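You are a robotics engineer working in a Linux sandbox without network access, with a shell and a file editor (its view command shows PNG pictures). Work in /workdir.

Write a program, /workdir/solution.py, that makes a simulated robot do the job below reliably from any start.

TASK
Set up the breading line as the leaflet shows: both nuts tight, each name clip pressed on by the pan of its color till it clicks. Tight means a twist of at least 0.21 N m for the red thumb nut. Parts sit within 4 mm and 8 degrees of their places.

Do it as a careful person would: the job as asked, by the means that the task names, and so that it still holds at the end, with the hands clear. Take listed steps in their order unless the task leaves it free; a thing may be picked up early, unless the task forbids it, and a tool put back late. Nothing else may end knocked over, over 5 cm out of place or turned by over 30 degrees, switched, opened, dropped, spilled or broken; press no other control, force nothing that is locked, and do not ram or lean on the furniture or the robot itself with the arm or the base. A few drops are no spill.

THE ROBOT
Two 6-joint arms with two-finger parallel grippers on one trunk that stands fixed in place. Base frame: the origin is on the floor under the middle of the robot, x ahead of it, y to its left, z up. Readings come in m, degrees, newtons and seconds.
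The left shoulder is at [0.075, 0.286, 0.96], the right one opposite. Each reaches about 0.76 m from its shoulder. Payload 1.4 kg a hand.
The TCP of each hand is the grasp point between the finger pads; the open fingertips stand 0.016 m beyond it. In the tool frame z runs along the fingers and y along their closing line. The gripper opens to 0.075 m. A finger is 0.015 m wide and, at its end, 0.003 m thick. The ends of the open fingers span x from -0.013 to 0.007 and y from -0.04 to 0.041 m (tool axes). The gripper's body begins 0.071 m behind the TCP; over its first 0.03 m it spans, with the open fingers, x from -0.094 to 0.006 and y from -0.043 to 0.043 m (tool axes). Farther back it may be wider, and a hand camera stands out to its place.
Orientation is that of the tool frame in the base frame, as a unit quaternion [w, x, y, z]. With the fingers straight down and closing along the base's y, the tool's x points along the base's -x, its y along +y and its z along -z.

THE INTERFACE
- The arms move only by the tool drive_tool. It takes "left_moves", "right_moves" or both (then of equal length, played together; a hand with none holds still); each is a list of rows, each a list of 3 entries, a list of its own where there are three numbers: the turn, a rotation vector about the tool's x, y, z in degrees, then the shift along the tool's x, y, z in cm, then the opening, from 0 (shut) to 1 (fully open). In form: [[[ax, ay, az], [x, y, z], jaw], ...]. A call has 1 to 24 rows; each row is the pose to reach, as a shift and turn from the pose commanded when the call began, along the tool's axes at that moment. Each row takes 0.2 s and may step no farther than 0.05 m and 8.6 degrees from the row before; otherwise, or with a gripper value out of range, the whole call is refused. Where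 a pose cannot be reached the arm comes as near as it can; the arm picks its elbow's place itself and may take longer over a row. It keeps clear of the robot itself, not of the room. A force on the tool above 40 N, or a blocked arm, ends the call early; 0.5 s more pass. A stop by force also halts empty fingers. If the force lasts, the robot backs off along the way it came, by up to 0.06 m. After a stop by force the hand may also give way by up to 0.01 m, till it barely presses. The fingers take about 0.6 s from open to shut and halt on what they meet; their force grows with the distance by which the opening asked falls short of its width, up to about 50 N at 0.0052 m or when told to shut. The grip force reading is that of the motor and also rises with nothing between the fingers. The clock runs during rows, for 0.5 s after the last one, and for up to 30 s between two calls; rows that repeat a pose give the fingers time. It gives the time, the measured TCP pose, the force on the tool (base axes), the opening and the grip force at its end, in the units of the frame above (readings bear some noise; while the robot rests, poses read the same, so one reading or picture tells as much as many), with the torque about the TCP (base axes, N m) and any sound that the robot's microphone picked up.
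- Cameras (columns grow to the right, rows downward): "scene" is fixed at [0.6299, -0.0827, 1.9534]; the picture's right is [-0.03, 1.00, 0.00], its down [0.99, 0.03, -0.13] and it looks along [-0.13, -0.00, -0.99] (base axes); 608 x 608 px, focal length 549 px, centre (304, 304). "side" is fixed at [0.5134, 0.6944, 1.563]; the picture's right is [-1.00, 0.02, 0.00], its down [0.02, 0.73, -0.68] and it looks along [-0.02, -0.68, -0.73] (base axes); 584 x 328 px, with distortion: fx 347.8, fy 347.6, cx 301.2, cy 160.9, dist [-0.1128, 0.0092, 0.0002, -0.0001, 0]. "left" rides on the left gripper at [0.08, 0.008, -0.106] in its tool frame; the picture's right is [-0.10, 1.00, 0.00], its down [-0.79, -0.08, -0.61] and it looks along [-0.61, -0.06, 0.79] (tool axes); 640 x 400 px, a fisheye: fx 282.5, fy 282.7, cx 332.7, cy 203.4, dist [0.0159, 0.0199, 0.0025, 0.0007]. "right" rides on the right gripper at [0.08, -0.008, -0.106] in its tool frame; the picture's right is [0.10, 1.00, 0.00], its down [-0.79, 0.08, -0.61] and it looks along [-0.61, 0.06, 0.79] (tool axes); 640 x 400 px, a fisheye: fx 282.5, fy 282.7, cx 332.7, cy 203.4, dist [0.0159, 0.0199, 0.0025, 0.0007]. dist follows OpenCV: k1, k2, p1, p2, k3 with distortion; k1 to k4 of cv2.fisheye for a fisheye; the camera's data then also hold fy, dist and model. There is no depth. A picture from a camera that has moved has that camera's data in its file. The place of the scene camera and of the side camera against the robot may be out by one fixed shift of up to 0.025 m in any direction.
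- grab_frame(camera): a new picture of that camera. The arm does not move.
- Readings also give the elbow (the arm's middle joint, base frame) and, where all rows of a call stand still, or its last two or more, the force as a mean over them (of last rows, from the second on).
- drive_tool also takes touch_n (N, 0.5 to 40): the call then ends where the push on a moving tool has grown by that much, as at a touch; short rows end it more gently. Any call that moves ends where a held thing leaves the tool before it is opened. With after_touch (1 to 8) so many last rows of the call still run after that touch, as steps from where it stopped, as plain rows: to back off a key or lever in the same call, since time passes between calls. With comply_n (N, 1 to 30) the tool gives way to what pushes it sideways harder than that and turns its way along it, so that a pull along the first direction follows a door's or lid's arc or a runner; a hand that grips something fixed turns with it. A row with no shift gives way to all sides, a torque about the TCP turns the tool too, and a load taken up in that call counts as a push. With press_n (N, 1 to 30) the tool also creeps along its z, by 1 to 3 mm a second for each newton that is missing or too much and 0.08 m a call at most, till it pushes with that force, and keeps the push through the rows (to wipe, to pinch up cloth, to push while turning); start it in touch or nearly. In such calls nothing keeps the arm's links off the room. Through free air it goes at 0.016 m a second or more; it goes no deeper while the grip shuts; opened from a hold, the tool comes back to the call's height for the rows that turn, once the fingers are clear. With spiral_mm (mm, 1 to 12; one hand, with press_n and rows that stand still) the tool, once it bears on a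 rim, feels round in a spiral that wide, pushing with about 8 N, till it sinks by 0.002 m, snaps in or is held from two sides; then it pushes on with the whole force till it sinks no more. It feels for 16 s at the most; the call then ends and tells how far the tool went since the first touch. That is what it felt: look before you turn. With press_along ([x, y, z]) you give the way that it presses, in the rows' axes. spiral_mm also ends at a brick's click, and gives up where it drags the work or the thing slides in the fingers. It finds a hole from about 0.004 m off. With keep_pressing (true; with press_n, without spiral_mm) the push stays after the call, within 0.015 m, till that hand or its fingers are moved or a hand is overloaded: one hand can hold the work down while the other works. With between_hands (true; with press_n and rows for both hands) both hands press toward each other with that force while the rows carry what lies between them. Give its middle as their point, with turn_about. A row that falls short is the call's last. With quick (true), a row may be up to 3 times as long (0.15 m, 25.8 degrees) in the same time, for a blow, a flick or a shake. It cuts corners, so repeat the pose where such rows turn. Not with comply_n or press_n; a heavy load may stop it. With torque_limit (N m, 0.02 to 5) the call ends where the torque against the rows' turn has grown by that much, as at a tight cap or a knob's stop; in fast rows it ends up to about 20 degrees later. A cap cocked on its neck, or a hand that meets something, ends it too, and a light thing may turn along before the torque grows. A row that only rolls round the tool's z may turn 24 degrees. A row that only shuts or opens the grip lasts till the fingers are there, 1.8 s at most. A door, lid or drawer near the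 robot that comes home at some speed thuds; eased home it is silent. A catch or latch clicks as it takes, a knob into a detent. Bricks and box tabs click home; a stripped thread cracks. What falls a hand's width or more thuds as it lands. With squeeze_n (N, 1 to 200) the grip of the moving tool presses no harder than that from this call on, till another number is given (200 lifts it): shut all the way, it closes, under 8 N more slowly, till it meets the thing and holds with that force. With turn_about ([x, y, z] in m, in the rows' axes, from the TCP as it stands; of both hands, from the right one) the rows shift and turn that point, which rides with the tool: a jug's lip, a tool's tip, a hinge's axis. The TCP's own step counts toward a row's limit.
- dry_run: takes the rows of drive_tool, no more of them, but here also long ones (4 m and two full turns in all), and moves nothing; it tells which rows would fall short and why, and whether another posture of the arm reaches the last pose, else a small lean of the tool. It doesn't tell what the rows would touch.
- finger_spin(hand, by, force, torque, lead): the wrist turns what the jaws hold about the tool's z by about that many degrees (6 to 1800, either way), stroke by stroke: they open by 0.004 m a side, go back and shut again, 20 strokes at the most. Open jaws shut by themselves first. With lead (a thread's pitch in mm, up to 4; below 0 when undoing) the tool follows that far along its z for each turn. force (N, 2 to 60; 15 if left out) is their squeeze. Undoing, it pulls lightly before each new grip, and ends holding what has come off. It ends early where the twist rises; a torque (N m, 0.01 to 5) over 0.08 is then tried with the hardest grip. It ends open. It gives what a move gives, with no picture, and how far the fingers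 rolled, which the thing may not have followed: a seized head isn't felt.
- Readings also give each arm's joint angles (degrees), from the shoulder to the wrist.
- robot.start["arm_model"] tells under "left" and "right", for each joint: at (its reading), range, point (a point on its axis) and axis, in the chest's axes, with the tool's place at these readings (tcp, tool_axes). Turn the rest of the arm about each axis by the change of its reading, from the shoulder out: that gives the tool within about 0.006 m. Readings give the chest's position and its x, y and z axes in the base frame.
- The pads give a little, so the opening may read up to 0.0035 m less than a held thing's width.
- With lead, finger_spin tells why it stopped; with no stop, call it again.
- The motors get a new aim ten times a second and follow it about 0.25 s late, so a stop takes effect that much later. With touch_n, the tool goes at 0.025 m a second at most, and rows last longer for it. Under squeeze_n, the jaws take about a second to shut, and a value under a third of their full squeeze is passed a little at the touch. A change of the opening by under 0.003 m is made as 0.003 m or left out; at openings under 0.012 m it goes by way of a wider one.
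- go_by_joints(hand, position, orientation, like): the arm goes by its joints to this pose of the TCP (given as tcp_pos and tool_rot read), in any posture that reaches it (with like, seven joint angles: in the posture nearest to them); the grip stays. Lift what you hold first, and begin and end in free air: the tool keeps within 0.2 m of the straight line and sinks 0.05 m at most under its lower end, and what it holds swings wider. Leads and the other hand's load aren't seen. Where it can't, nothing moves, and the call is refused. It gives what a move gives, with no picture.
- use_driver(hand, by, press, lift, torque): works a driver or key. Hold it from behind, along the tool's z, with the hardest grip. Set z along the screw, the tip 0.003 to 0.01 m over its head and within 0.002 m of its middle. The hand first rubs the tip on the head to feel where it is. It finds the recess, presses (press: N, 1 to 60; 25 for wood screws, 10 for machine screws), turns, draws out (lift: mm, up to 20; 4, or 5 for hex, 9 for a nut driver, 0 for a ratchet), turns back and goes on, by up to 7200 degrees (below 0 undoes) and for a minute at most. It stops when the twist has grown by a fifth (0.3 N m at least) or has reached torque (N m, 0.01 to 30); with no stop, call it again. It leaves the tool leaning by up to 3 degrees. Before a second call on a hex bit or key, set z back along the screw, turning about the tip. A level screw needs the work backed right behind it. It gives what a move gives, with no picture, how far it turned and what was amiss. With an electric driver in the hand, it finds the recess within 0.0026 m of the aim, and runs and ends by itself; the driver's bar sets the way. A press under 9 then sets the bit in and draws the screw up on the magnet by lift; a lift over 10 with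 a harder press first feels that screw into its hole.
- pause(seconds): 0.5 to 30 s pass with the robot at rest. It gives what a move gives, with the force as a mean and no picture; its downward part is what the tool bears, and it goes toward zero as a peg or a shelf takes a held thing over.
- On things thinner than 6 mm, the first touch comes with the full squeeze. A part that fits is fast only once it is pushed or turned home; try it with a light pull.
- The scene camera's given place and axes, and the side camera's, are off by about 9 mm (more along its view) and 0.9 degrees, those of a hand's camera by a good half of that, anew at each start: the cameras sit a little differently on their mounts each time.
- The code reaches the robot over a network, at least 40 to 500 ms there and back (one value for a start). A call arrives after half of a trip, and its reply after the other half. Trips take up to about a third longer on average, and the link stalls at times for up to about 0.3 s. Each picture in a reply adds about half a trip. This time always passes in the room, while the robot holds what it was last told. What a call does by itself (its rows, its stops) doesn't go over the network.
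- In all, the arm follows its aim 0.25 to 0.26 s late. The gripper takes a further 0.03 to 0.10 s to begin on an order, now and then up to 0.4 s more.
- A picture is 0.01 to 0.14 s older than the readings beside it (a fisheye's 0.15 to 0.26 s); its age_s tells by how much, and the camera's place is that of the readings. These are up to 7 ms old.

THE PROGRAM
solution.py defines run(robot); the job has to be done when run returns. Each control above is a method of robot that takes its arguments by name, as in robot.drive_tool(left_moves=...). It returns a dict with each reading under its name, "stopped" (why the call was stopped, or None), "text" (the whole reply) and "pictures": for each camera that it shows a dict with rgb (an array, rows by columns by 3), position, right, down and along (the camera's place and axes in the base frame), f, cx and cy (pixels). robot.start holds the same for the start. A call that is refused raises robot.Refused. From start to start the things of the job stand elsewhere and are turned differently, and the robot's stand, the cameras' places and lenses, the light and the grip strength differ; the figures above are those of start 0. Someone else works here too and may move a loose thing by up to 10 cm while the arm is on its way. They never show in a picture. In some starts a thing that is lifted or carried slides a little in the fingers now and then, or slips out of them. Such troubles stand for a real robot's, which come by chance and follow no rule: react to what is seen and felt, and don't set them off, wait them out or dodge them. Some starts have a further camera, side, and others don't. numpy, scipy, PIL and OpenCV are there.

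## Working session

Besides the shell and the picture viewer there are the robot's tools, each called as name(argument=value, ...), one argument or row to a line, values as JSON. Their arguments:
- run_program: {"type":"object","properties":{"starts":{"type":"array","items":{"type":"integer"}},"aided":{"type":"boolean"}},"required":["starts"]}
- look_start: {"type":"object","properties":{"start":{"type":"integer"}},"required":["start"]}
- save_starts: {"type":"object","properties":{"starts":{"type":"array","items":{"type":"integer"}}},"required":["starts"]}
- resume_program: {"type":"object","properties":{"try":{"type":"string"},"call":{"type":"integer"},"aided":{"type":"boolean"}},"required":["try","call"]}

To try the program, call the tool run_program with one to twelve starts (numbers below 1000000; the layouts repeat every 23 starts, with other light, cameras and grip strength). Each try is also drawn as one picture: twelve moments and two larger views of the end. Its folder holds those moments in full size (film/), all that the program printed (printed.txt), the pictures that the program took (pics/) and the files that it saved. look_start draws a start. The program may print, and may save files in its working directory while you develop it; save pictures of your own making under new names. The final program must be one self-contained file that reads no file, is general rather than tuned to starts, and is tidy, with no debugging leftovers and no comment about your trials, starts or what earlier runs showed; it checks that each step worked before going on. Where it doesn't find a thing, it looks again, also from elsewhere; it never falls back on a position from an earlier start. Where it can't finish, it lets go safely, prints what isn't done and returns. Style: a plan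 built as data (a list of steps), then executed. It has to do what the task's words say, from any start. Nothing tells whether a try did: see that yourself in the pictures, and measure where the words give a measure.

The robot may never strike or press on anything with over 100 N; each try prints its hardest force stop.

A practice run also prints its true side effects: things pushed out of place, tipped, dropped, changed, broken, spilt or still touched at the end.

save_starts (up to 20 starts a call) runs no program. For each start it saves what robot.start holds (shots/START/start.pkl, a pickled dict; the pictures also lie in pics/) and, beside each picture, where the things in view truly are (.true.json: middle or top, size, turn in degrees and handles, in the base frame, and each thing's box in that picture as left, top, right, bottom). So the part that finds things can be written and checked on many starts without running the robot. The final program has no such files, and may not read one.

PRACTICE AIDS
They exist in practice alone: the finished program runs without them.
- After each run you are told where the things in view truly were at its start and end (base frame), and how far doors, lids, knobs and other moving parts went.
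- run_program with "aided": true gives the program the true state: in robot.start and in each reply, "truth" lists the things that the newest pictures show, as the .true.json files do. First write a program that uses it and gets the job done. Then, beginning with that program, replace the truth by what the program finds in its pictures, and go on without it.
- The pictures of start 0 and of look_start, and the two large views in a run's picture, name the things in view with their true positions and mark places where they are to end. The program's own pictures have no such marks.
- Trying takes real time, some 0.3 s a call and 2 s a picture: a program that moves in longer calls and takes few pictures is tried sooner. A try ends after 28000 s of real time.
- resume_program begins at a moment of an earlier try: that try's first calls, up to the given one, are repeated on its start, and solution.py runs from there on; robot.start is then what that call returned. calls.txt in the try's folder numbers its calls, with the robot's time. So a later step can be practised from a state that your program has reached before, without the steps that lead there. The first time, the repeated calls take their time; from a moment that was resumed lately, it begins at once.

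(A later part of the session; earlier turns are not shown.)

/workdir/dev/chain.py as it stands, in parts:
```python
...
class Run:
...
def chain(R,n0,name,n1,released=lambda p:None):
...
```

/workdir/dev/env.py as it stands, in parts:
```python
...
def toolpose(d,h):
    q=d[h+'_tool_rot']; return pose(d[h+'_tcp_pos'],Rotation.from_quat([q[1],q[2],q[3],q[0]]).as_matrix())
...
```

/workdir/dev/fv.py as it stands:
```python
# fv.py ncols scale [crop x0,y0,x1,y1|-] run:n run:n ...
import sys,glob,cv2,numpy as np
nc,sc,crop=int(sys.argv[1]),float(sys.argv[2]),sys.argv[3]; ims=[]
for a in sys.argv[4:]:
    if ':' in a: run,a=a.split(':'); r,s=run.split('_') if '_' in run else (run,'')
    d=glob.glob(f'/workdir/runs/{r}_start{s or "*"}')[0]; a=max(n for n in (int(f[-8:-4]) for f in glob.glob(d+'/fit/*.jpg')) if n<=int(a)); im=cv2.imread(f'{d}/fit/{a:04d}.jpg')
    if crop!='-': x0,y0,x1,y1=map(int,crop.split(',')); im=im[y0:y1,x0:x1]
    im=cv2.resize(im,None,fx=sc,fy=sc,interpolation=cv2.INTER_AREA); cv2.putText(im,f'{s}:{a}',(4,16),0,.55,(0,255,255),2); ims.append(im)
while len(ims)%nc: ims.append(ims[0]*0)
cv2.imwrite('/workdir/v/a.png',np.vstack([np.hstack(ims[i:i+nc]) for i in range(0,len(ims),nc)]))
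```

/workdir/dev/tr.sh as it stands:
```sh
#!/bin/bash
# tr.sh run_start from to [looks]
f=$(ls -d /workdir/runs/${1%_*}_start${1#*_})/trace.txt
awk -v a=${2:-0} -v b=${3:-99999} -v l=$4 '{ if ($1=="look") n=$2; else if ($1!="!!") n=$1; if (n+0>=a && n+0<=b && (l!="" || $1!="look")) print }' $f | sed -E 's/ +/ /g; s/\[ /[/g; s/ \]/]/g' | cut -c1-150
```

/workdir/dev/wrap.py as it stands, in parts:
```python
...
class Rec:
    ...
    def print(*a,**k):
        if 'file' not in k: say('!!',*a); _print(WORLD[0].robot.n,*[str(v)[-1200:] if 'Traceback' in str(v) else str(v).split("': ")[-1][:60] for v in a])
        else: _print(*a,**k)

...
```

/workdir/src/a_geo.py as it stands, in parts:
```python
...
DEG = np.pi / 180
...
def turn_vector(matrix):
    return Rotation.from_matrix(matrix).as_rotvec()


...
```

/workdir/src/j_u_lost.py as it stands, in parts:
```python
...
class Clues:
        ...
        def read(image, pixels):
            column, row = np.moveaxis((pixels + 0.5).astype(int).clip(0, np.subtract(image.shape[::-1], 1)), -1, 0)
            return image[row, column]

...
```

```bash
cd /workdir; dev/tr.sh 045_145 185 305 | head -50; echo; dev/tr.sh 045_145 284 300 l | head -30
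```

```text
 188 471s tow_frame -> 0.435 0.018 -91.1 0.80 TRUE 0.442 0.016 -92
 193 492s look_down_on -> 
 193 492s check_guard -> guard (-133.2 22.4 z58.3 yaw86.9 tilt0.0) 0.64/176 TRUE(-135 23 z58 yaw87 tilt0)
 193 492s move guard left p28 h1 t0 cost 3.7 seat
 205 522s pick -> open 3.4 off [-1. 0.4 1.7 0.1 0.9 -0.2] 0.69/166
 216 548s close_in -> guard (0.4 97.5 z79.0 yaw-0.1 tilt7.6) 0.72/164 TRUE(-4 94 z76 yaw0 tilt7)
 220 554s next_offset -> [3. 0.] after [0. 0. 15.6] TRUE(-2 95 z73 yaw0 tilt7)
 234 578s close_in -> guard (3.5 97.5 z78.1 yaw-0.0 tilt7.4) 0.73/164 TRUE(-1 95 z75 yaw0 tilt7)
 237 582s let_go guard (3.8 96.9 z66.4 yaw-0.0 tilt6.8) 0.71/164 TRUE(0 96 z65 yaw0 tilt6)
 241 588s let_go -> guard (0.4 97.8 z58.7 yaw0.2 tilt0.4) 0.69/181 TRUE(0 100 z58 yaw0 tilt0)
 241 588s move nut 1 left p28 h7 t0 cost 0.7 seat
 250 611s pick -> open 26.1 off [0. 0.4 0.5 -0.1 -0.2 0.] 0.63/34
 259 630s close_in -> nut 1 (-110.0 98.9 z79.7 yaw89.9 tilt0.6) 0.70/34 TRUE(-112 100 z80 yaw90 tilt1)
 262 634s next_offset -> [2. 0.5] after [0. 0. 11.7] TRUE(-112 99 z76 yaw90 tilt1)
 271 649s close_in -> nut 1 (-108.1 99.4 z81.9 yaw90.0 tilt0.5) 0.73/33 TRUE(-110 100 z82 yaw90 tilt1)
 280 662s held_fast -> True nut 1 (-108.7 98.1 z71.3 yaw89.8 tilt0.4) 0.71/34 TRUE(-110 99 z71 yaw90 tilt0)
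 280 662s let_go nut 1 (-108.7 98.1 z71.3 yaw89.8 tilt0.4) 0.71/34 TRUE(-110 99 z71 yaw90 tilt0)
 284 667s let_go -> nut 1 (-108.7 98.1 z71.1 yaw90.0 tilt0.3) 0.75/61 TRUE(-110 99 z71 yaw89 tilt0)
 284 667s move nut 2 right p10 h6 t0 cost 12.2 spot 0.46 -0.53 0.74
!! Trouble in 'set the thumb nuts on the studs': the nut 2 is not where it was expected
 289 686s recover 
 294 699s lay nut 2 (242 20 z8 yaw91 tilt0)
 295 699s hunt nut 2
 298 713s look_down_on -> gu:0.78/139:0,1,1 nu:0.87/20:1,8,1
 298 713s lay nut 2 (242 21 z8 yaw91 tilt0)
 298 713s hunt -> nut 2 (242 21 z8 yaw91 tilt0) TRUE(242 20 z8 yaw114 tilt0)
 299 722s recover -> 0.83 0.83 0.74 0.89 0.79 0.87 0.80 0.86 0.43 0.66 0.78 0.77
!! Trouble in 'set the thumb nuts on the studs': the nut 2 cannot be reached
 299 722s recover 
 300 722s recover -> 0.83 0.83 0.73 0.89 0.79 0.87 0.80 0.86 0.35 0.66 0.78 0.77
!! Trouble in 'set the thumb nuts on the studs': the nut 2 cannot be reached
 300 722s recover 
 301 722s recover -> 0.83 0.83 0.74 0.89 0.79 0.87 0.80 0.86 0.35 0.66 0.79 0.77
!! Trouble in 'set the thumb nuts on the studs': the nut 2 cannot be reached
 301 722s recover 
 302 722s recover -> 0.83 0.83 0.73 0.89 0.79 0.87 0.80 0.86 0.36 0.66 0.78 0.77
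!! Trouble in 'set the thumb nuts on the studs': the nut 2 cannot be reached
 302 722s recover 
 303 722s recover -> 0.83 0.83 0.74 0.89 0.79 0.87 0.80 0.86 0.36 0.66 0.78 0.77
!! Trouble in 'set the thumb nuts on the studs': the nut 2 cannot be reached
 303 722s recover 
 304 722s recover -> 0.83 0.83 0.74 0.89 0.79 0.87 0.80 0.86 0.35 0.66 0.79 0.77
!! Trouble in 'set the thumb nuts on the studs': the nut 2 cannot be reached
 304 722s recover 
 305 722s recover -> 0.83 0.83 0.73 0.89 0.79 0.87 0.80 0.86 0.35 0.66 0.78 0.77
!! Trouble in 'set the thumb nuts on the studs': the nut 2 cannot be reached
!! NOT DONE set the thumb nuts on the studs
 305 722s end

 look 284 [-0.1 0.4 -0.1 0.1 0.1 0.1] frame 0.68/539 nut 1 0.75/61
 284 667s let_go -> nut 1 (-108.7 98.1 z71.1 yaw90.0 tilt0.3) 0.75/61 TRUE(-110 99 z71 yaw89 tilt0)
 284 667s move nut 2 right p10 h6 t0 cost 12.2 spot 0.46 -0.53 0.74
 look 289 [1.6 -0. 1.7 0.4 -0.3 -0.2] frame 0.87/123 nut 2 0.77/9
!! Trouble in 'set the thumb nuts on the studs': the nut 2 is not where it was expected
 289 686s recover 
 294 699s lay nut 2 (242 20 z8 yaw91 tilt0)
 295 699s hunt nut 2
 look 298 [-0.1 0.7 1. 0.3 -0. -0.1] frame 0.71/618 nut 2 0.77/9
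 298 713s look_down_on -> gu:0.78/139:0,1,1 nu:0.87/20:1,8,1
 298 713s lay nut 2 (242 21 z8 yaw91 tilt0)
 298 713s hunt -> nut 2 (242 21 z8 yaw91 tilt0) TRUE(242 20 z8 yaw114 tilt0)
 299 722s recover -> 0.83 0.83 0.74 0.89 0.79 0.87 0.80 0.86 0.43 0.66 0.78 0.77
!! Trouble in 'set the thumb nuts on the studs': the nut 2 cannot be reached
 299 722s recover 
 300 722s recover -> 0.83 0.83 0.73 0.89 0.79 0.87 0.80 0.86 0.35 0.66 0.78 0.77
!! Trouble in 'set the thumb nuts on the studs': the nut 2 cannot be reached
 300 722s recover 
```

```bash
cd /workdir && dev/tr.sh 045_146 160 250 l | head -60
```

```text
 look 160 [0.3 1.4 2.2 0.5 -0.6 0.1] frame 0.59/147 starch clip 0.84/46
 look 162 [0.5 0.9 2. 0.5 -0.6 -0.] frame 0.59/121 starch clip 0.87/46
 162 401s close_in -> starch clip (352.6 -177.7 z14.7 yaw43.6 tilt0.2) 0.87/46 TRUE(350 -178 z12 yaw43 tilt0)
 163 404s let_go starch clip (352.6 -177.7 z14.7 yaw43.6 tilt0.2) 0.87/46 TRUE(351 -180 z0 yaw43 tilt0)
 look 167 [0.6 1.1 1.5 0.4 -0.4 0.] frame 0.56/135 starch clip 0.79/75
 167 409s let_go -> starch clip (352.0 -180.3 z2.6 yaw43.5 tilt0.3) 0.79/75 TRUE(350 -180 z0 yaw43 tilt0)
 167 409s tow_frame right p0 h16 from 0.551 0.002 -74 to 0.425 -0.050 -91
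 look 169 [2. -1.3 1.9 0.1 -0.1 -0.1] frame 0.71/345 frame 0.71/345
 look 171 [0.7 -0.3 1.3 -0.1 -0.1 0.] frame 0.70/329 frame 0.70/329
 look 173 [0.5 0.4 1.1 -0.1 -0.1 0.1] frame 0.72/292 frame 0.72/292
!! SND 183 ['heard: thud, thud']
 look 199 [0.9 -1.1 -0.7 -0. 0.1 -0.3] frame 0.74/389 frame 0.74/389
 199 468s tow_frame -> 0.435 -0.054 -91.8 0.74 TRUE 0.454 -0.058 -91
 199 468s tow_frame left p10 h8 from 0.435 -0.054 -92 to 0.411 -0.037 -90
 look 204 [0.6 -1.4 0.3 0.1 0. 0.] frame 0.59/485 frame 0.59/485
 look 206 [0.4 -0.2 0.8 0.3 -0. -0.] frame 0.59/497 frame 0.59/497
 look 208 [-0. 0.2 0.3 0.2 -0.2 -0.] frame 0.55/462 frame 0.55/462
 look 221 [-0.4 0.6 -1. 0.1 0. 0.3] frame 0.61/483 frame 0.61/483
 221 516s tow_frame -> 0.413 -0.040 -89.7 0.61 TRUE 0.433 -0.045 -89
 look 226 [-2.7 1. -1.1 -0.4 -0.1 -0.1] frame 0.71/627 frame 0.71/627
 226 534s look_down_on -> 
!! Trouble in 'set the splash guard on its studs': the guard is not where it was expected
 226 534s recover 
 231 552s lay guard (63 8 z37 yaw-92 tilt0)
 232 552s hunt guard
 look 236 [-0.7 0.3 -0.3 -0.2 -0.1 0.] frame 0.68/688 guard 0.12/192
 236 568s look_down_on -> 
 236 568s lay guard (132 -5 z124 yaw93 tilt27)
 look 238 [-0.5 0.4 -0.1 -0.2 -0. 0.1] frame 0.70/692 guard 0.12/192
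 238 579s look_down_on -> 
 238 579s lay guard (96 22 z77 yaw-90 tilt101)
 look 240 [1.2 0.3 1.2 0.2 0.1 0.1] frame 0.70/650 guard 0.12/192
 240 595s look_down_on -> 
 240 595s lay guard (74 -104 z102 yaw2 tilt19)
 look 242 [-0.7 0.9 -1.8 -0.4 -0.3 -0.1] frame 0.65/668 guard 0.12/192
 242 613s look_down_on -> 
 242 613s lay guard (40 -62 z95 yaw-172 tilt91)
 look 244 [-0.1 0.8 -0.7 -0.3 -0.2 -0.] frame 0.69/603 guard 0.12/192
 244 633s look_down_on -> 
 244 633s lay guard (73 -141 z137 yaw172 tilt36)
!! Trouble in 'set the splash guard on its studs': the guard is nowhere to be seen
 244 633s recover 
 249 664s lay guard (86 -124 z38 yaw172 tilt0)
 250 664s hunt guard
```

```bash
cd /workdir && dev/tr.sh 045_146 0 170 | grep -v "pick\|close_in\|let_go [a-z]"; dev/tr.sh 044_146 0 200 | grep "move\|tow"; python dev/fv.py 3 0.45 - 045_146:169 045_146:173 045_146:199 045_145:289 045_145:298 045_148:305
```

```text
 24 90s look_down_on -> 
 24 90s move guard left p50 h0 t0 cost 20.5 spot 0.58 -0.06 0.80
 52 168s let_go -> guard (53.1 -57.6 z57.9 yaw90.0 tilt0.2) 0.51/129 TRUE(51 -60 z58 yaw90 tilt0)
 52 168s tow_frame left p41 h10 from 0.632 0.002 -80 to 0.543 -0.005 -75
 84 231s tow_frame -> 0.550 0.002 -73.7 0.45 TRUE 0.569 -0.003 -73
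 84 231s move nut 2 right p0 h5 t0 cost 4.8 spot 0.44 -0.33 0.74
 108 286s let_go -> nut 2 (289.9 -199.8 z2.3 yaw73.9 tilt0.4) 0.72/56 TRUE(287 -199 z0 yaw176 tilt0)
 108 286s move egg clip right p28 h0 t0 cost 8.8 spot 0.35 0.19 0.74
 128 326s let_go -> egg clip (-238.8 -137.0 z-0.1 yaw132.8 tilt0.1) 0.80/70 TRUE(-239 -135 z0 yaw-47 tilt0)
 128 326s move crumbs clip right p0 h0 t0 cost 5.3 spot 0.37 -0.48 0.74
 147 366s let_go -> crumbs clip (408.5 -305.3 z1.4 yaw44.0 tilt0.1) 0.84/77 TRUE(403 -308 z0 yaw-137 tilt0)
 147 366s move starch clip right p10 h0 t0 cost 6.2 spot 0.48 -0.39 0.74
 167 409s let_go -> starch clip (352.0 -180.3 z2.6 yaw43.5 tilt0.3) 0.79/75 TRUE(350 -180 z0 yaw43 tilt0)
 167 409s tow_frame right p0 h16 from 0.551 0.002 -74 to 0.425 -0.050 -91
 24 92s move guard left p50 h0 t0 cost 19.9 spot 0.58 -0.06 0.80
 49 163s tow_frame left p41 h10 from 0.632 0.002 -80 to 0.543 -0.005 -75
 79 222s tow_frame -> 0.552 0.003 -73.6 0.42 TRUE 0.572 -0.001 -73
 79 222s move nut 2 right p0 h5 t0 cost 4.8 spot 0.44 -0.33 0.74
 100 271s move egg clip right p28 h0 t0 cost 7.0 spot 0.35 0.19 0.74
 120 310s move crumbs clip right p10 h0 t0 cost 5.3 spot 0.37 -0.48 0.74
 143 354s move starch clip right p0 h0 t0 cost 6.1 spot 0.37 -0.31 0.74
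 165 399s tow_frame right p0 h16 from 0.553 0.003 -73 to 0.427 -0.049 -90
 199 462s tow_frame -> 0.437 -0.050 -91.1 0.73 TRUE 0.457 -0.054 -91
 199 462s tow_frame left p10 h8 from 0.437 -0.050 -91 to 0.415 -0.030 -90
```

View /workdir/v/a.png

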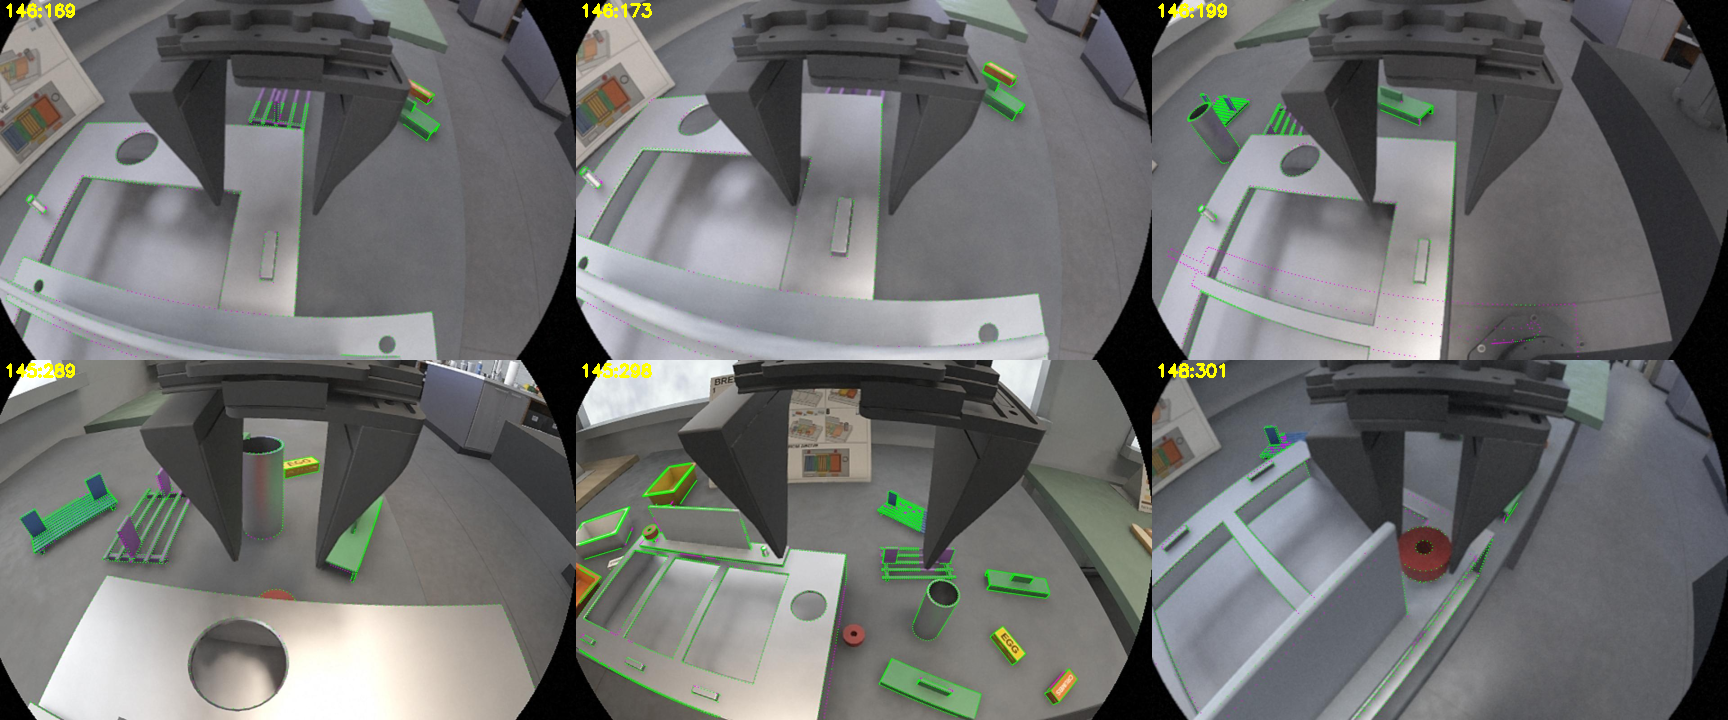

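```bash
cd /workdir && export OMP_NUM_THREADS=1 OPENBLAS_NUM_THREADS=1 && cat > dev/t_tow.py <<'E'
exec(open('/workdir/dev/chain.py').read().split("if __name__")[0])
for t,a,b,h in (('045_start146',173,198,'right'),('044_start146',171,196,'right')):
    R=Run(t)
    for n in range(a,b,2 if t[2]=='4' else 1):
        k,arg,d=R.log[n]
        if k=='grab_frame': continue
        T=toolpose(d,h); print(n,(T[:3,3]*1000).round(),(turn_vector(T[:3,:3]@toolpose(R.log[a+1][2],h)[:3,:3].T)/DEG).round(1),d[h+'_ft_force'],d[h+'_torque'],'%.1f'%(d[h+'_opening']*1000),np.round(d[h+'_elbow'],2),d.get('heard',''))
E
python dev/t_tow.py; ls runs/045_start146/film | head -20; cat runs/045_start146/calls.txt | sed -n 180,184p | cut -c1-200
```

```text
174 [ 520. -153.  806.] [0. 0. 0.] [0.8, 0.3, -0.9] [0.19, -0.51, -0.05] 42.3 [ 0.29 -0.25  1.12] 
175 [ 513. -152.  806.] [ 0.3 -0.9  0.1] [15.7, 2.7, 0.6] [-0.16, 0.44, 0.37] 42.3 [ 0.28 -0.25  1.13] 
176 [ 512. -153.  805.] [ 0.3 -0.9 -0.3] [16.1, 2.6, -0.5] [-0.21, 0.33, 0.48] 42.0 [ 0.28 -0.25  1.13] 
177 [ 510. -153.  805.] [ 0.3 -0.9 -0.4] [13.1, 2.5, 0.3] [0.07, -0.46, 0.28] 42.0 [ 0.28 -0.25  1.13] 
178 [ 509. -154.  805.] [ 0.3 -0.7 -0.6] [14.6, 3.1, -0.4] [0.16, -0.56, 0.38] 42.0 [ 0.28 -0.25  1.13] 
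179 [ 503. -155.  805.] [-0.   1.1 -1.4] [9.5, 2.0, 0.9] [0.08, -0.6, 0.06] 42.3 [ 0.28 -0.25  1.13] 
180 [ 494. -156.  804.] [ 0.2  2.1 -2.9] [16.0, 4.5, 0.1] [-0.1, -0.34, 0.12] 42.3 [ 0.27 -0.26  1.14] 
181 [ 481. -158.  804.] [ 0.7  2.1 -4.8] [16.3, 4.2, 0.7] [0.02, -0.33, 0.0] 42.3 [ 0.26 -0.26  1.15] 
182 [ 469. -160.  804.] [ 0.9  1.4 -6.6] [15.2, 4.9, -0.2] [-0.02, -0.17, -0.19] 42.3 [ 0.25 -0.26  1.16] 
183 [ 458. -163.  803.] [ 1.1  1.1 -8. ] [16.0, 5.7, 0.3] [-0.09, 0.12, -0.21] 42.3 [ 0.24 -0.26  1.17] thud, thud
184 [ 446. -165.  803.] [ 1.1  1.  -9.1] [15.8, 5.1, -0.2] [0.01, 0.23, -0.31] 42.3 [ 0.23 -0.26  1.17] 
185 [ 437. -167.  803.] [ 0.8  0.8 -9.9] [16.9, 6.4, 0.1] [-0.11, 0.56, -0.3] 42.3 [ 0.23 -0.26  1.18] 
186 [ 429. -169.  804.] [  0.6   0.6 -10.5] [14.6, 6.2, 0.2] [0.13, 0.09, -0.49] 42.3 [ 0.22 -0.27  1.18] 
187 [ 421. -172.  803.] [  0.3   0.5 -10.9] [14.5, 6.2, -0.2] [0.26, 0.21, -0.37] 42.0 [ 0.21 -0.27  1.18] 
188 [ 412. -175.  803.] [  0.    0.8 -11.5] [15.1, 6.7, -0.3] [0.05, 0.12, -0.42] 42.3 [ 0.21 -0.27  1.19] 
189 [ 403. -176.  803.] [ -0.3   0.9 -12.2] [15.4, 5.5, -0.6] [0.13, 0.1, -0.35] 42.3 [ 0.2  -0.27  1.19] 
190 [ 392. -179.  802.] [ -0.6   1.  -13. ] [15.8, 5.3, 0.1] [-0.07, 0.27, -0.3] 42.3 [ 0.19 -0.27  1.2 ] 
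191 [ 381. -182.  803.] [ -0.6   0.7 -14.1] [14.0, 4.2, 0.4] [0.03, 0.05, -0.26] 42.3 [ 0.18 -0.27  1.2 ] 
192 [ 372. -184.  802.] [ -0.6   0.8 -15. ] [14.8, 4.3, 0.1] [-0.05, 0.22, -0.21] 42.3 [ 0.18 -0.27  1.21] 
193 [ 364. -185.  802.] [ -0.3   0.7 -15.8] [14.7, 4.7, 0.0] [-0.12, 0.34, -0.14] 42.3 [ 0.17 -0.28  1.21] 
194 [ 356. -186.  802.] [ -0.2   0.8 -16.6] [13.8, 3.6, -0.2] [-0.04, 0.17, -0.17] 42.0 [ 0.16 -0.28  1.21] 
195 [ 354. -186.  802.] [ -0.2   0.8 -16.8] [13.8, 3.4, 0.3] [-0.06, 0.04, -0.16] 42.0 [ 0.16 -0.28  1.21] 
196 [ 360. -184.  804.] [  0.4  -0.2 -17.1] [2.4, -0.9, 0.3] [0.06, 0.76, 0.1] 42.0 [ 0.16 -0.28  1.21] 
197 [ 360. -184.  804.] [  0.3  -0.1 -17.1] [-0.3, 0.0, 0.0] [0.03, -0.09, -0.01] 53.0 [ 0.16 -0.28  1.21] 
00_0s.png
01_58s.png
02_114s.png
03_187s.png
04_310s.png
05_429s.png
06_633s.png
07_788s.png
08_849s.png
09_971s.png
10_1046s.png
11_1228s.png
180 438.1 s drive_tool
181 439.7 s drive_tool
182 441.3 s drive_tool
183 442.9 s drive_tool
184 444.4 s drive_toolTraceback (most recent call last):
  File "/workdir/dev/t_tow.py", line 7, in <module>
    T=toolpose(d,h); print(n,(T[:3,3]*1000).round(),(turn_vector(T[:3,:3]@toolpose(R.log[a+1][2],h)[:3,:3].T)/DEG).round(1),d[h+'_ft_force'],d[h+'_torque'],'%.1f'%(d[h+'_opening']*1000),np.round(d[h+'_elbow'],2),d.get('heard',''))
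                                                                          ~~~~~~~~^^^^^^^^^^^^^^^^^
  File "<string>", line 14, in toolpose
KeyError: 'right_tool_rot'
```

```bash
cd /workdir && dev/tr.sh 045_148 0 310 | grep -v "pick ->\|close_in\|let_go [a-z]" | head -40; echo; dev/tr.sh 045_147 230 620 | grep -v "let_go [a-z]" | head -64
```

```text
 24 96s look_down_on -> 
 24 96s move nut 1 left p0 h3 t0 cost 4.8 spot 0.39 0.12 0.74
!! Trouble in 'bring the frame within reach': the nut 1 is not where it was expected
 32 142s recover 
 37 156s lay nut 1 (187 253 z9 yaw-81 tilt0)
 38 156s hunt nut 1
 41 171s look_down_on -> 
 41 171s lay nut 1 (-152 230 z9 yaw-82 tilt0)
 41 171s hunt -> nut 1 (-152 230 z9 yaw-82 tilt0) TRUE(-152 230 z8 yaw36 tilt0)
 42 180s recover -> 0.87 0.81 0.85 0.83 0.68 0.69 0.76 0.73 0.85 0.66 0.81 0.81 0.93 0.57
 42 180s move bridge 1 right p0 h0 t0 cost 4.4 spot 0.39 -0.49 0.74
 62 237s let_go -> bridge 1 (-405.0 218.4 z3.4 yaw-81.2 tilt0.4) 0.61/126 TRUE(-404 217 z0 yaw99 tilt0)
 62 237s move nut 1 right p0 h9 t0 cost 4.7 spot 0.48 -0.46 0.74
 80 277s let_go -> nut 1 (-354.9 131.3 z0.7 yaw-126.4 tilt0.1) 0.71/60 TRUE(-355 133 z0 yaw-6 tilt0)
 80 277s move egg clip right p20 h0 t0 cost 6.8 spot 0.57 -0.48 0.74
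 101 342s let_go -> egg clip (-359.3 40.7 z0.6 yaw-110.9 tilt0.1) 0.81/80 TRUE(-360 43 z0 yaw-111 tilt0)
 101 342s move crumbs clip right p0 h0 t0 cost 6.4 spot 0.40 -0.62 0.74
 120 388s let_go -> crumbs clip (-525.9 179.3 z0.8 yaw129.1 tilt0.0) 0.82/82 TRUE(-524 181 z0 yaw-51 tilt0)
 120 388s move starch clip right p28 h0 t0 cost 7.2 spot 0.44 -0.51 0.74
 140 437s let_go -> starch clip (-413.7 158.0 z0.0 yaw-170.3 tilt0.1) 0.84/77 TRUE(-414 160 z0 yaw10 tilt0)
 140 437s move cup right p10 h11 t0 cost 6.2 spot 0.53 -0.42 0.74
 159 482s let_go -> cup (-314.1 81.2 z3.0 yaw-81.6 tilt0.4) 0.64/107 TRUE(-311 82 z0 yaw154 tilt0)
 159 482s move guard right p28 h3 t0 cost 6.3 spot 0.64 -0.27 0.80
 180 532s let_go -> guard (-140.8 -2.4 z57.0 yaw90.1 tilt0.1) 0.45/154 TRUE(-144 3 z58 yaw90 tilt0)
 180 532s tow_frame right p28 h13 from 0.663 -0.127 81 to 0.486 -0.211 93
 220 621s tow_frame -> 0.492 -0.202 94.4 0.62 TRUE 0.473 -0.207 94
 220 621s tow_frame right p0 h9 from 0.492 -0.202 94 to 0.476 -0.190 90
 237 659s tow_frame -> 0.479 -0.196 90.4 0.69 TRUE 0.460 -0.202 90
 239 668s look_down_on -> 
 239 668s check_guard -> guard (-132.8 -30.2 z57.4 yaw88.1 tilt0.2) 0.56/170 TRUE(-136 -28 z58 yaw88 tilt0)
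 239 668s move guard right p0 h3 t0 cost 1.8 seat
 260 719s next_offset -> [-2.5 0.] after [0. 0. 18.3] TRUE(2 102 z76 yaw0 tilt1)
 276 747s let_go -> guard (0.8 97.8 z60.5 yaw-0.0 tilt1.2) 0.61/242 TRUE(0 100 z58 yaw0 tilt0)
 276 747s move nut 1 right p0 h8 t0 cost 0.1 seat
 302 802s held_fast -> True nut 1 (-110.5 97.3 z75.7 yaw-90.7 tilt1.6) 0.76/37 TRUE(-110 98 z71 yaw30 tilt0)
 306 807s let_go -> nut 1 (-110.6 96.8 z71.7 yaw-90.0 tilt0.5) 0.70/60 TRUE(-110 98 z71 yaw30 tilt0)
!! Trouble in 'set the thumb nuts on the studs': the nut 2 cannot be reached
 306 807s recover 

 251 660s tow_frame -> 0.497 0.059 -89.4 0.66 TRUE 0.496 0.054 -89
 253 669s look_down_on -> 
 253 669s check_guard -> guard (-130.8 44.3 z58.6 yaw88.2 tilt0.1) 0.63/170 TRUE(-133 45 z58 yaw88 tilt0)
 253 669s move guard left p35 h0 t0 cost 4.8 seat
 265 700s pick -> open 3.5 off [-0.4 0. -1.2 0.3 1.1 0.] 0.69/121
 289 750s close_in -> guard (-0.7 99.5 z79.4 yaw0.1 tilt7.3) 0.62/120 TRUE(-2 95 z76 yaw0 tilt9)
 297 763s let_go -> guard (1.0 97.3 z58.6 yaw0.0 tilt0.2) 0.65/164 TRUE(0 99 z58 yaw0 tilt0)
 297 763s move nut 1 right p35 h7 t0 cost 3.0 seat
 311 805s pick -> open 26.4 off [-0.2 0.7 0.1 -0.1 -0. -0.] 0.66/41
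 318 823s close_in -> nut 1 (109.3 99.1 z83.3 yaw-149.7 tilt0.5) 0.73/41 TRUE(110 96 z84 yaw-38 tilt0)
 321 828s next_offset -> [-2. 1.5] after [0. 0. 11.4] TRUE(111 95 z76 yaw-38 tilt1)
 329 841s close_in -> nut 1 (107.6 100.6 z80.3 yaw-149.6 tilt0.4) 0.69/42 TRUE(109 97 z81 yaw-38 tilt1)
 333 848s next_offset -> [-3. 2.5] after [-2. 1.5 11.2] TRUE(109 96 z76 yaw-38 tilt1)
 338 857s close_in -> nut 1 (106.8 101.0 z81.4 yaw-150.0 tilt0.9) 0.70/42 TRUE(108 98 z82 yaw-38 tilt1)
 341 862s next_offset -> [-1. 1.5] after [-3. 2.5 11.2] TRUE(109 97 z76 yaw-38 tilt2)
 362 900s close_in -> nut 1 (109.3 99.4 z78.2 yaw-149.5 tilt1.8) 0.67/42 TRUE(111 96 z78 yaw-37 tilt2)
 365 905s next_offset -> [-2. 0.] after [-1. 1.5 11.2] TRUE(111 96 z75 yaw-37 tilt2)
 384 939s close_in -> nut 1 (107.3 98.4 z78.8 yaw-149.8 tilt2.0) 0.65/42 TRUE(109 95 z79 yaw-37 tilt2)
 387 944s next_offset -> [-1.5 3.] after [-2. 0. 11.2] TRUE(109 94 z75 yaw-37 tilt3)
 398 963s close_in -> nut 1 (107.9 101.7 z79.1 yaw-149.8 tilt1.3) 0.68/41 TRUE(110 98 z80 yaw-37 tilt2)
 405 973s held_fast -> False nut 1 (103.4 101.9 z68.6 yaw-149.5 tilt0.7) 0.57/38 TRUE(111 97 z71 yaw-36 tilt0)
 405 973s next_offset -> [-8. 6.5] after [-1.5 3. 6.1] TRUE(111 97 z71 yaw-36 tilt0)
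 422 1003s close_in -> nut 1 (101.4 105.1 z81.4 yaw-150.2 tilt1.6) 0.66/42 TRUE(103 103 z82 yaw-36 tilt1)
 425 1007s next_offset -> [0.5 1.] after [-8. 6.5 11.6] TRUE(103 102 z76 yaw-36 tilt0)
 435 1026s close_in -> nut 1 (110.0 99.5 z78.9 yaw-150.3 tilt0.9) 0.61/41 TRUE(112 96 z80 yaw-36 tilt2)
 439 1032s next_offset -> [-4. 3.5] after [0.5 1. 10.9] TRUE(112 96 z76 yaw-36 tilt2)
 445 1043s close_in -> nut 1 (105.1 102.5 z81.5 yaw-149.8 tilt0.8) 0.67/41 TRUE(107 98 z81 yaw-35 tilt1)
 448 1048s next_offset -> [-4. 1.5] after [-4. 3.5 10.7] TRUE(106 99 z76 yaw-35 tilt1)
!! Trouble in 'set the thumb nuts on the studs': the nut 1 does not go onto its seat
 450 1053s recover 
 455 1066s close_in -> nut 1 (464.5 -76.9 z10.2 yaw89.6 tilt0.5) 0.64/41 TRUE(461 -81 z11 yaw-155 tilt0)
 460 1074s let_go -> nut 1 (461.8 -78.9 z-0.5 yaw89.6 tilt0.1) 0.66/60 TRUE(460 -82 z0 yaw-156 tilt0)
 465 1086s recover -> 0.83 0.82 0.80 0.73 0.76 0.83 0.82 0.86 0.61 0.73 0.82 0.72 0.66
 465 1086s move nut 2 right p35 h7 t0 cost 2.7 seat
 475 1116s pick -> open 26.4 off [-0.2 0.2 0.4 -0. 0. -0.] 0.58/33
 485 1139s close_in -> nut 2 (109.7 98.8 z79.6 yaw-149.8 tilt0.6) 0.66/42 TRUE(111 95 z80 yaw-34 tilt1)
 488 1144s next_offset -> [-2. 2.] after [0. 0. 11.] TRUE(112 95 z76 yaw-34 tilt2)
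 496 1158s close_in -> nut 2 (107.5 101.3 z79.5 yaw-150.2 tilt0.6) 0.69/42 TRUE(110 98 z80 yaw-34 tilt1)
 500 1164s next_offset -> [-3.5 3.] after [-2. 2. 10.2] TRUE(110 96 z75 yaw-34 tilt1)
 511 1183s close_in -> nut 2 (106.4 101.6 z79.9 yaw-149.6 tilt0.7) 0.71/42 TRUE(109 98 z81 yaw-33 tilt1)
 514 1188s next_offset -> [-2.5 1.] after [-3.5 3. 10.7] TRUE(109 97 z76 yaw-33 tilt1)
 531 1218s close_in -> nut 2 (107.2 100.5 z80.8 yaw-149.5 tilt1.1) 0.69/42 TRUE(109 97 z82 yaw-33 tilt2)
 534 1223s next_offset -> [-4.5 4.] after [-2.5 1. 10.5] TRUE(110 96 z75 yaw-33 tilt2)
 539 1232s close_in -> nut 2 (105.7 102.5 z79.7 yaw-150.0 tilt0.7) 0.69/42 TRUE(108 99 z81 yaw-33 tilt2)
 542 1237s next_offset -> [-2. 3.5] after [-4.5 4. 10.5] TRUE(108 98 z75 yaw-33 tilt2)
 546 1243s close_in -> nut 2 (108.2 102.2 z79.4 yaw-150.2 tilt1.3) 0.69/42 TRUE(110 98 z80 yaw-34 tilt2)
 554 1255s held_fast -> False nut 2 (102.3 102.4 z68.4 yaw-149.9 tilt0.6) 0.61/39 TRUE(111 97 z71 yaw-33 tilt0)
 554 1255s next_offset -> [-8.5 7.] after [-2. 3.5 5.9] TRUE(111 97 z71 yaw-33 tilt0)
 572 1289s close_in -> nut 2 (100.8 105.1 z78.5 yaw-149.9 tilt0.9) 0.66/42 TRUE(103 103 z79 yaw-33 tilt1)
 575 1293s next_offset -> [-1. 1.] after [-8.5 7. 11.3] TRUE(103 102 z76 yaw-33 tilt1)
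 584 1309s close_in -> nut 2 (108.9 99.7 z81.2 yaw-150.4 tilt1.0) 0.61/42 TRUE(111 96 z82 yaw-33 tilt2)
 587 1314s next_offset -> [-4. 1.5] after [-1. 1. 10.8] TRUE(111 96 z76 yaw-33 tilt2)
 599 1337s close_in -> nut 2 (105.6 100.2 z80.6 yaw-149.6 tilt0.9) 0.63/42 TRUE(108 97 z82 yaw-32 tilt1)
 602 1342s next_offset -> [-0.5 2.5] after [-4. 1.5 10.7] TRUE(109 94 z76 yaw-32 tilt2)
!! Trouble in 'set the thumb nuts on the studs': the nut 2 does not go onto its seat
 604 1346s recover 
 609 1359s close_in -> nut 2 (461.2 -76.2 z10.1 yaw89.3 tilt0.3) 0.58/32 TRUE(459 -80 z11 yaw-153 tilt0)
 614 1367s let_go -> nut 2 (458.4 -79.9 z-0.3 yaw89.7 tilt0.1) 0.68/61 TRUE(456 -84 z0 yaw-153 tilt0)
 619 1379s recover -> 0.83 0.82 0.80 0.73 0.76 0.82 0.82 0.87 0.63 0.74 0.82 0.71 0.67
 619 1379s move nut 1 right p35 h3 t0 cost 2.7 seat
```

```bash
cd /workdir && dev/tr.sh 045_147 306 410 l | grep -v "^ *look 3[4-8]" | head -40; python dev/fv.py 3 0.8 320,180,960,620 045_147:318 045_147:398 045_147:400 045_147:402 045_147:404 045_147:554
```

```text
 look 308 [-0.1 2.3 0.5 0.5 -0. 0.2] frame 0.00/0 nut 1 0.65/61
 look 311 [-0.4 1.3 0.6 0.4 0. 0.2] frame 0.00/0 nut 1 0.66/41
 311 805s pick -> open 26.4 off [-0.2 0.7 0.1 -0.1 -0. -0.] 0.66/41
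 look 314 [-0.5 -1.1 -0.8 -0.6 0.1 -0.2] frame 0.62/462 nut 1 0.74/41
 look 318 [0.6 -1.8 -1. -0.4 0.1 -0.1] frame 0.63/453 nut 1 0.73/41
 318 823s close_in -> nut 1 (109.3 99.1 z83.3 yaw-149.7 tilt0.5) 0.73/41 TRUE(110 96 z84 yaw-38 tilt0)
 look 321 [1.1 -2.1 0.7 -0.2 -0.1 -0.2] frame 0.61/455 nut 1 0.67/42
 321 828s next_offset -> [-2. 1.5] after [0. 0. 11.4] TRUE(111 95 z76 yaw-38 tilt1)
 look 327 [0.4 -1.8 -1.3 -0.3 0.1 -0.1] frame 0.63/445 nut 1 0.71/42
 look 329 [0.3 -1.5 -0.8 -0.2 0.1 -0.1] frame 0.62/454 nut 1 0.69/42
 329 841s close_in -> nut 1 (107.6 100.6 z80.3 yaw-149.6 tilt0.4) 0.69/42 TRUE(109 97 z81 yaw-38 tilt1)
 look 333 [0.2 -0.8 1. -0.2 -0.1 -0.1] frame 0.63/448 nut 1 0.68/42
 333 848s next_offset -> [-3. 2.5] after [-2. 1.5 11.2] TRUE(109 96 z76 yaw-38 tilt1)
 look 338 [-0. -0.5 -1. -0.2 0.1 0.] frame 0.64/450 nut 1 0.70/42
 338 857s close_in -> nut 1 (106.8 101.0 z81.4 yaw-150.0 tilt0.9) 0.70/42 TRUE(108 98 z82 yaw-38 tilt1)
 341 862s next_offset -> [-1. 1.5] after [-3. 2.5 11.2] TRUE(109 97 z76 yaw-38 tilt2)
 362 900s close_in -> nut 1 (109.3 99.4 z78.2 yaw-149.5 tilt1.8) 0.67/42 TRUE(111 96 z78 yaw-37 tilt2)
 365 905s next_offset -> [-2. 0.] after [-1. 1.5 11.2] TRUE(111 96 z75 yaw-37 tilt2)
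 384 939s close_in -> nut 1 (107.3 98.4 z78.8 yaw-149.8 tilt2.0) 0.65/42 TRUE(109 95 z79 yaw-37 tilt2)
 387 944s next_offset -> [-1.5 3.] after [-2. 0. 11.2] TRUE(109 94 z75 yaw-37 tilt3)
 look 394 [-0.2 -0.1 -0.6 -0. 0.1 -0.] frame 0.64/457 nut 1 0.69/41
 look 398 [-0.2 -0. -0.6 -0. 0. -0.1] frame 0.63/448 nut 1 0.68/41
 398 963s close_in -> nut 1 (107.9 101.7 z79.1 yaw-149.8 tilt1.3) 0.68/41 TRUE(110 98 z80 yaw-37 tilt2)
 look 400 [0.2 -0.1 0.6 -0. -0.1 -0.] frame 0.63/445 nut 1 0.55/41
 look 402 [-0.8 3.3 -0.1 0.3 0.1 0.5] frame 0.63/445 nut 1 0.59/42
 look 404 [3.1 2. -1.7 -0. -0.5 -0.] frame 0.58/435 nut 1 0.57/38
 405 973s held_fast -> False nut 1 (103.4 101.9 z68.6 yaw-149.5 tilt0.7) 0.57/38 TRUE(111 97 z71 yaw-36 tilt0)
 405 973s next_offset -> [-8. 6.5] after [-1.5 3. 6.1] TRUE(111 97 z71 yaw-36 tilt0)
 look 410 [-0.8 -1.1 -0.3 -0.1 0. -0.1] frame 0.65/449 nut 1 0.64/41
```

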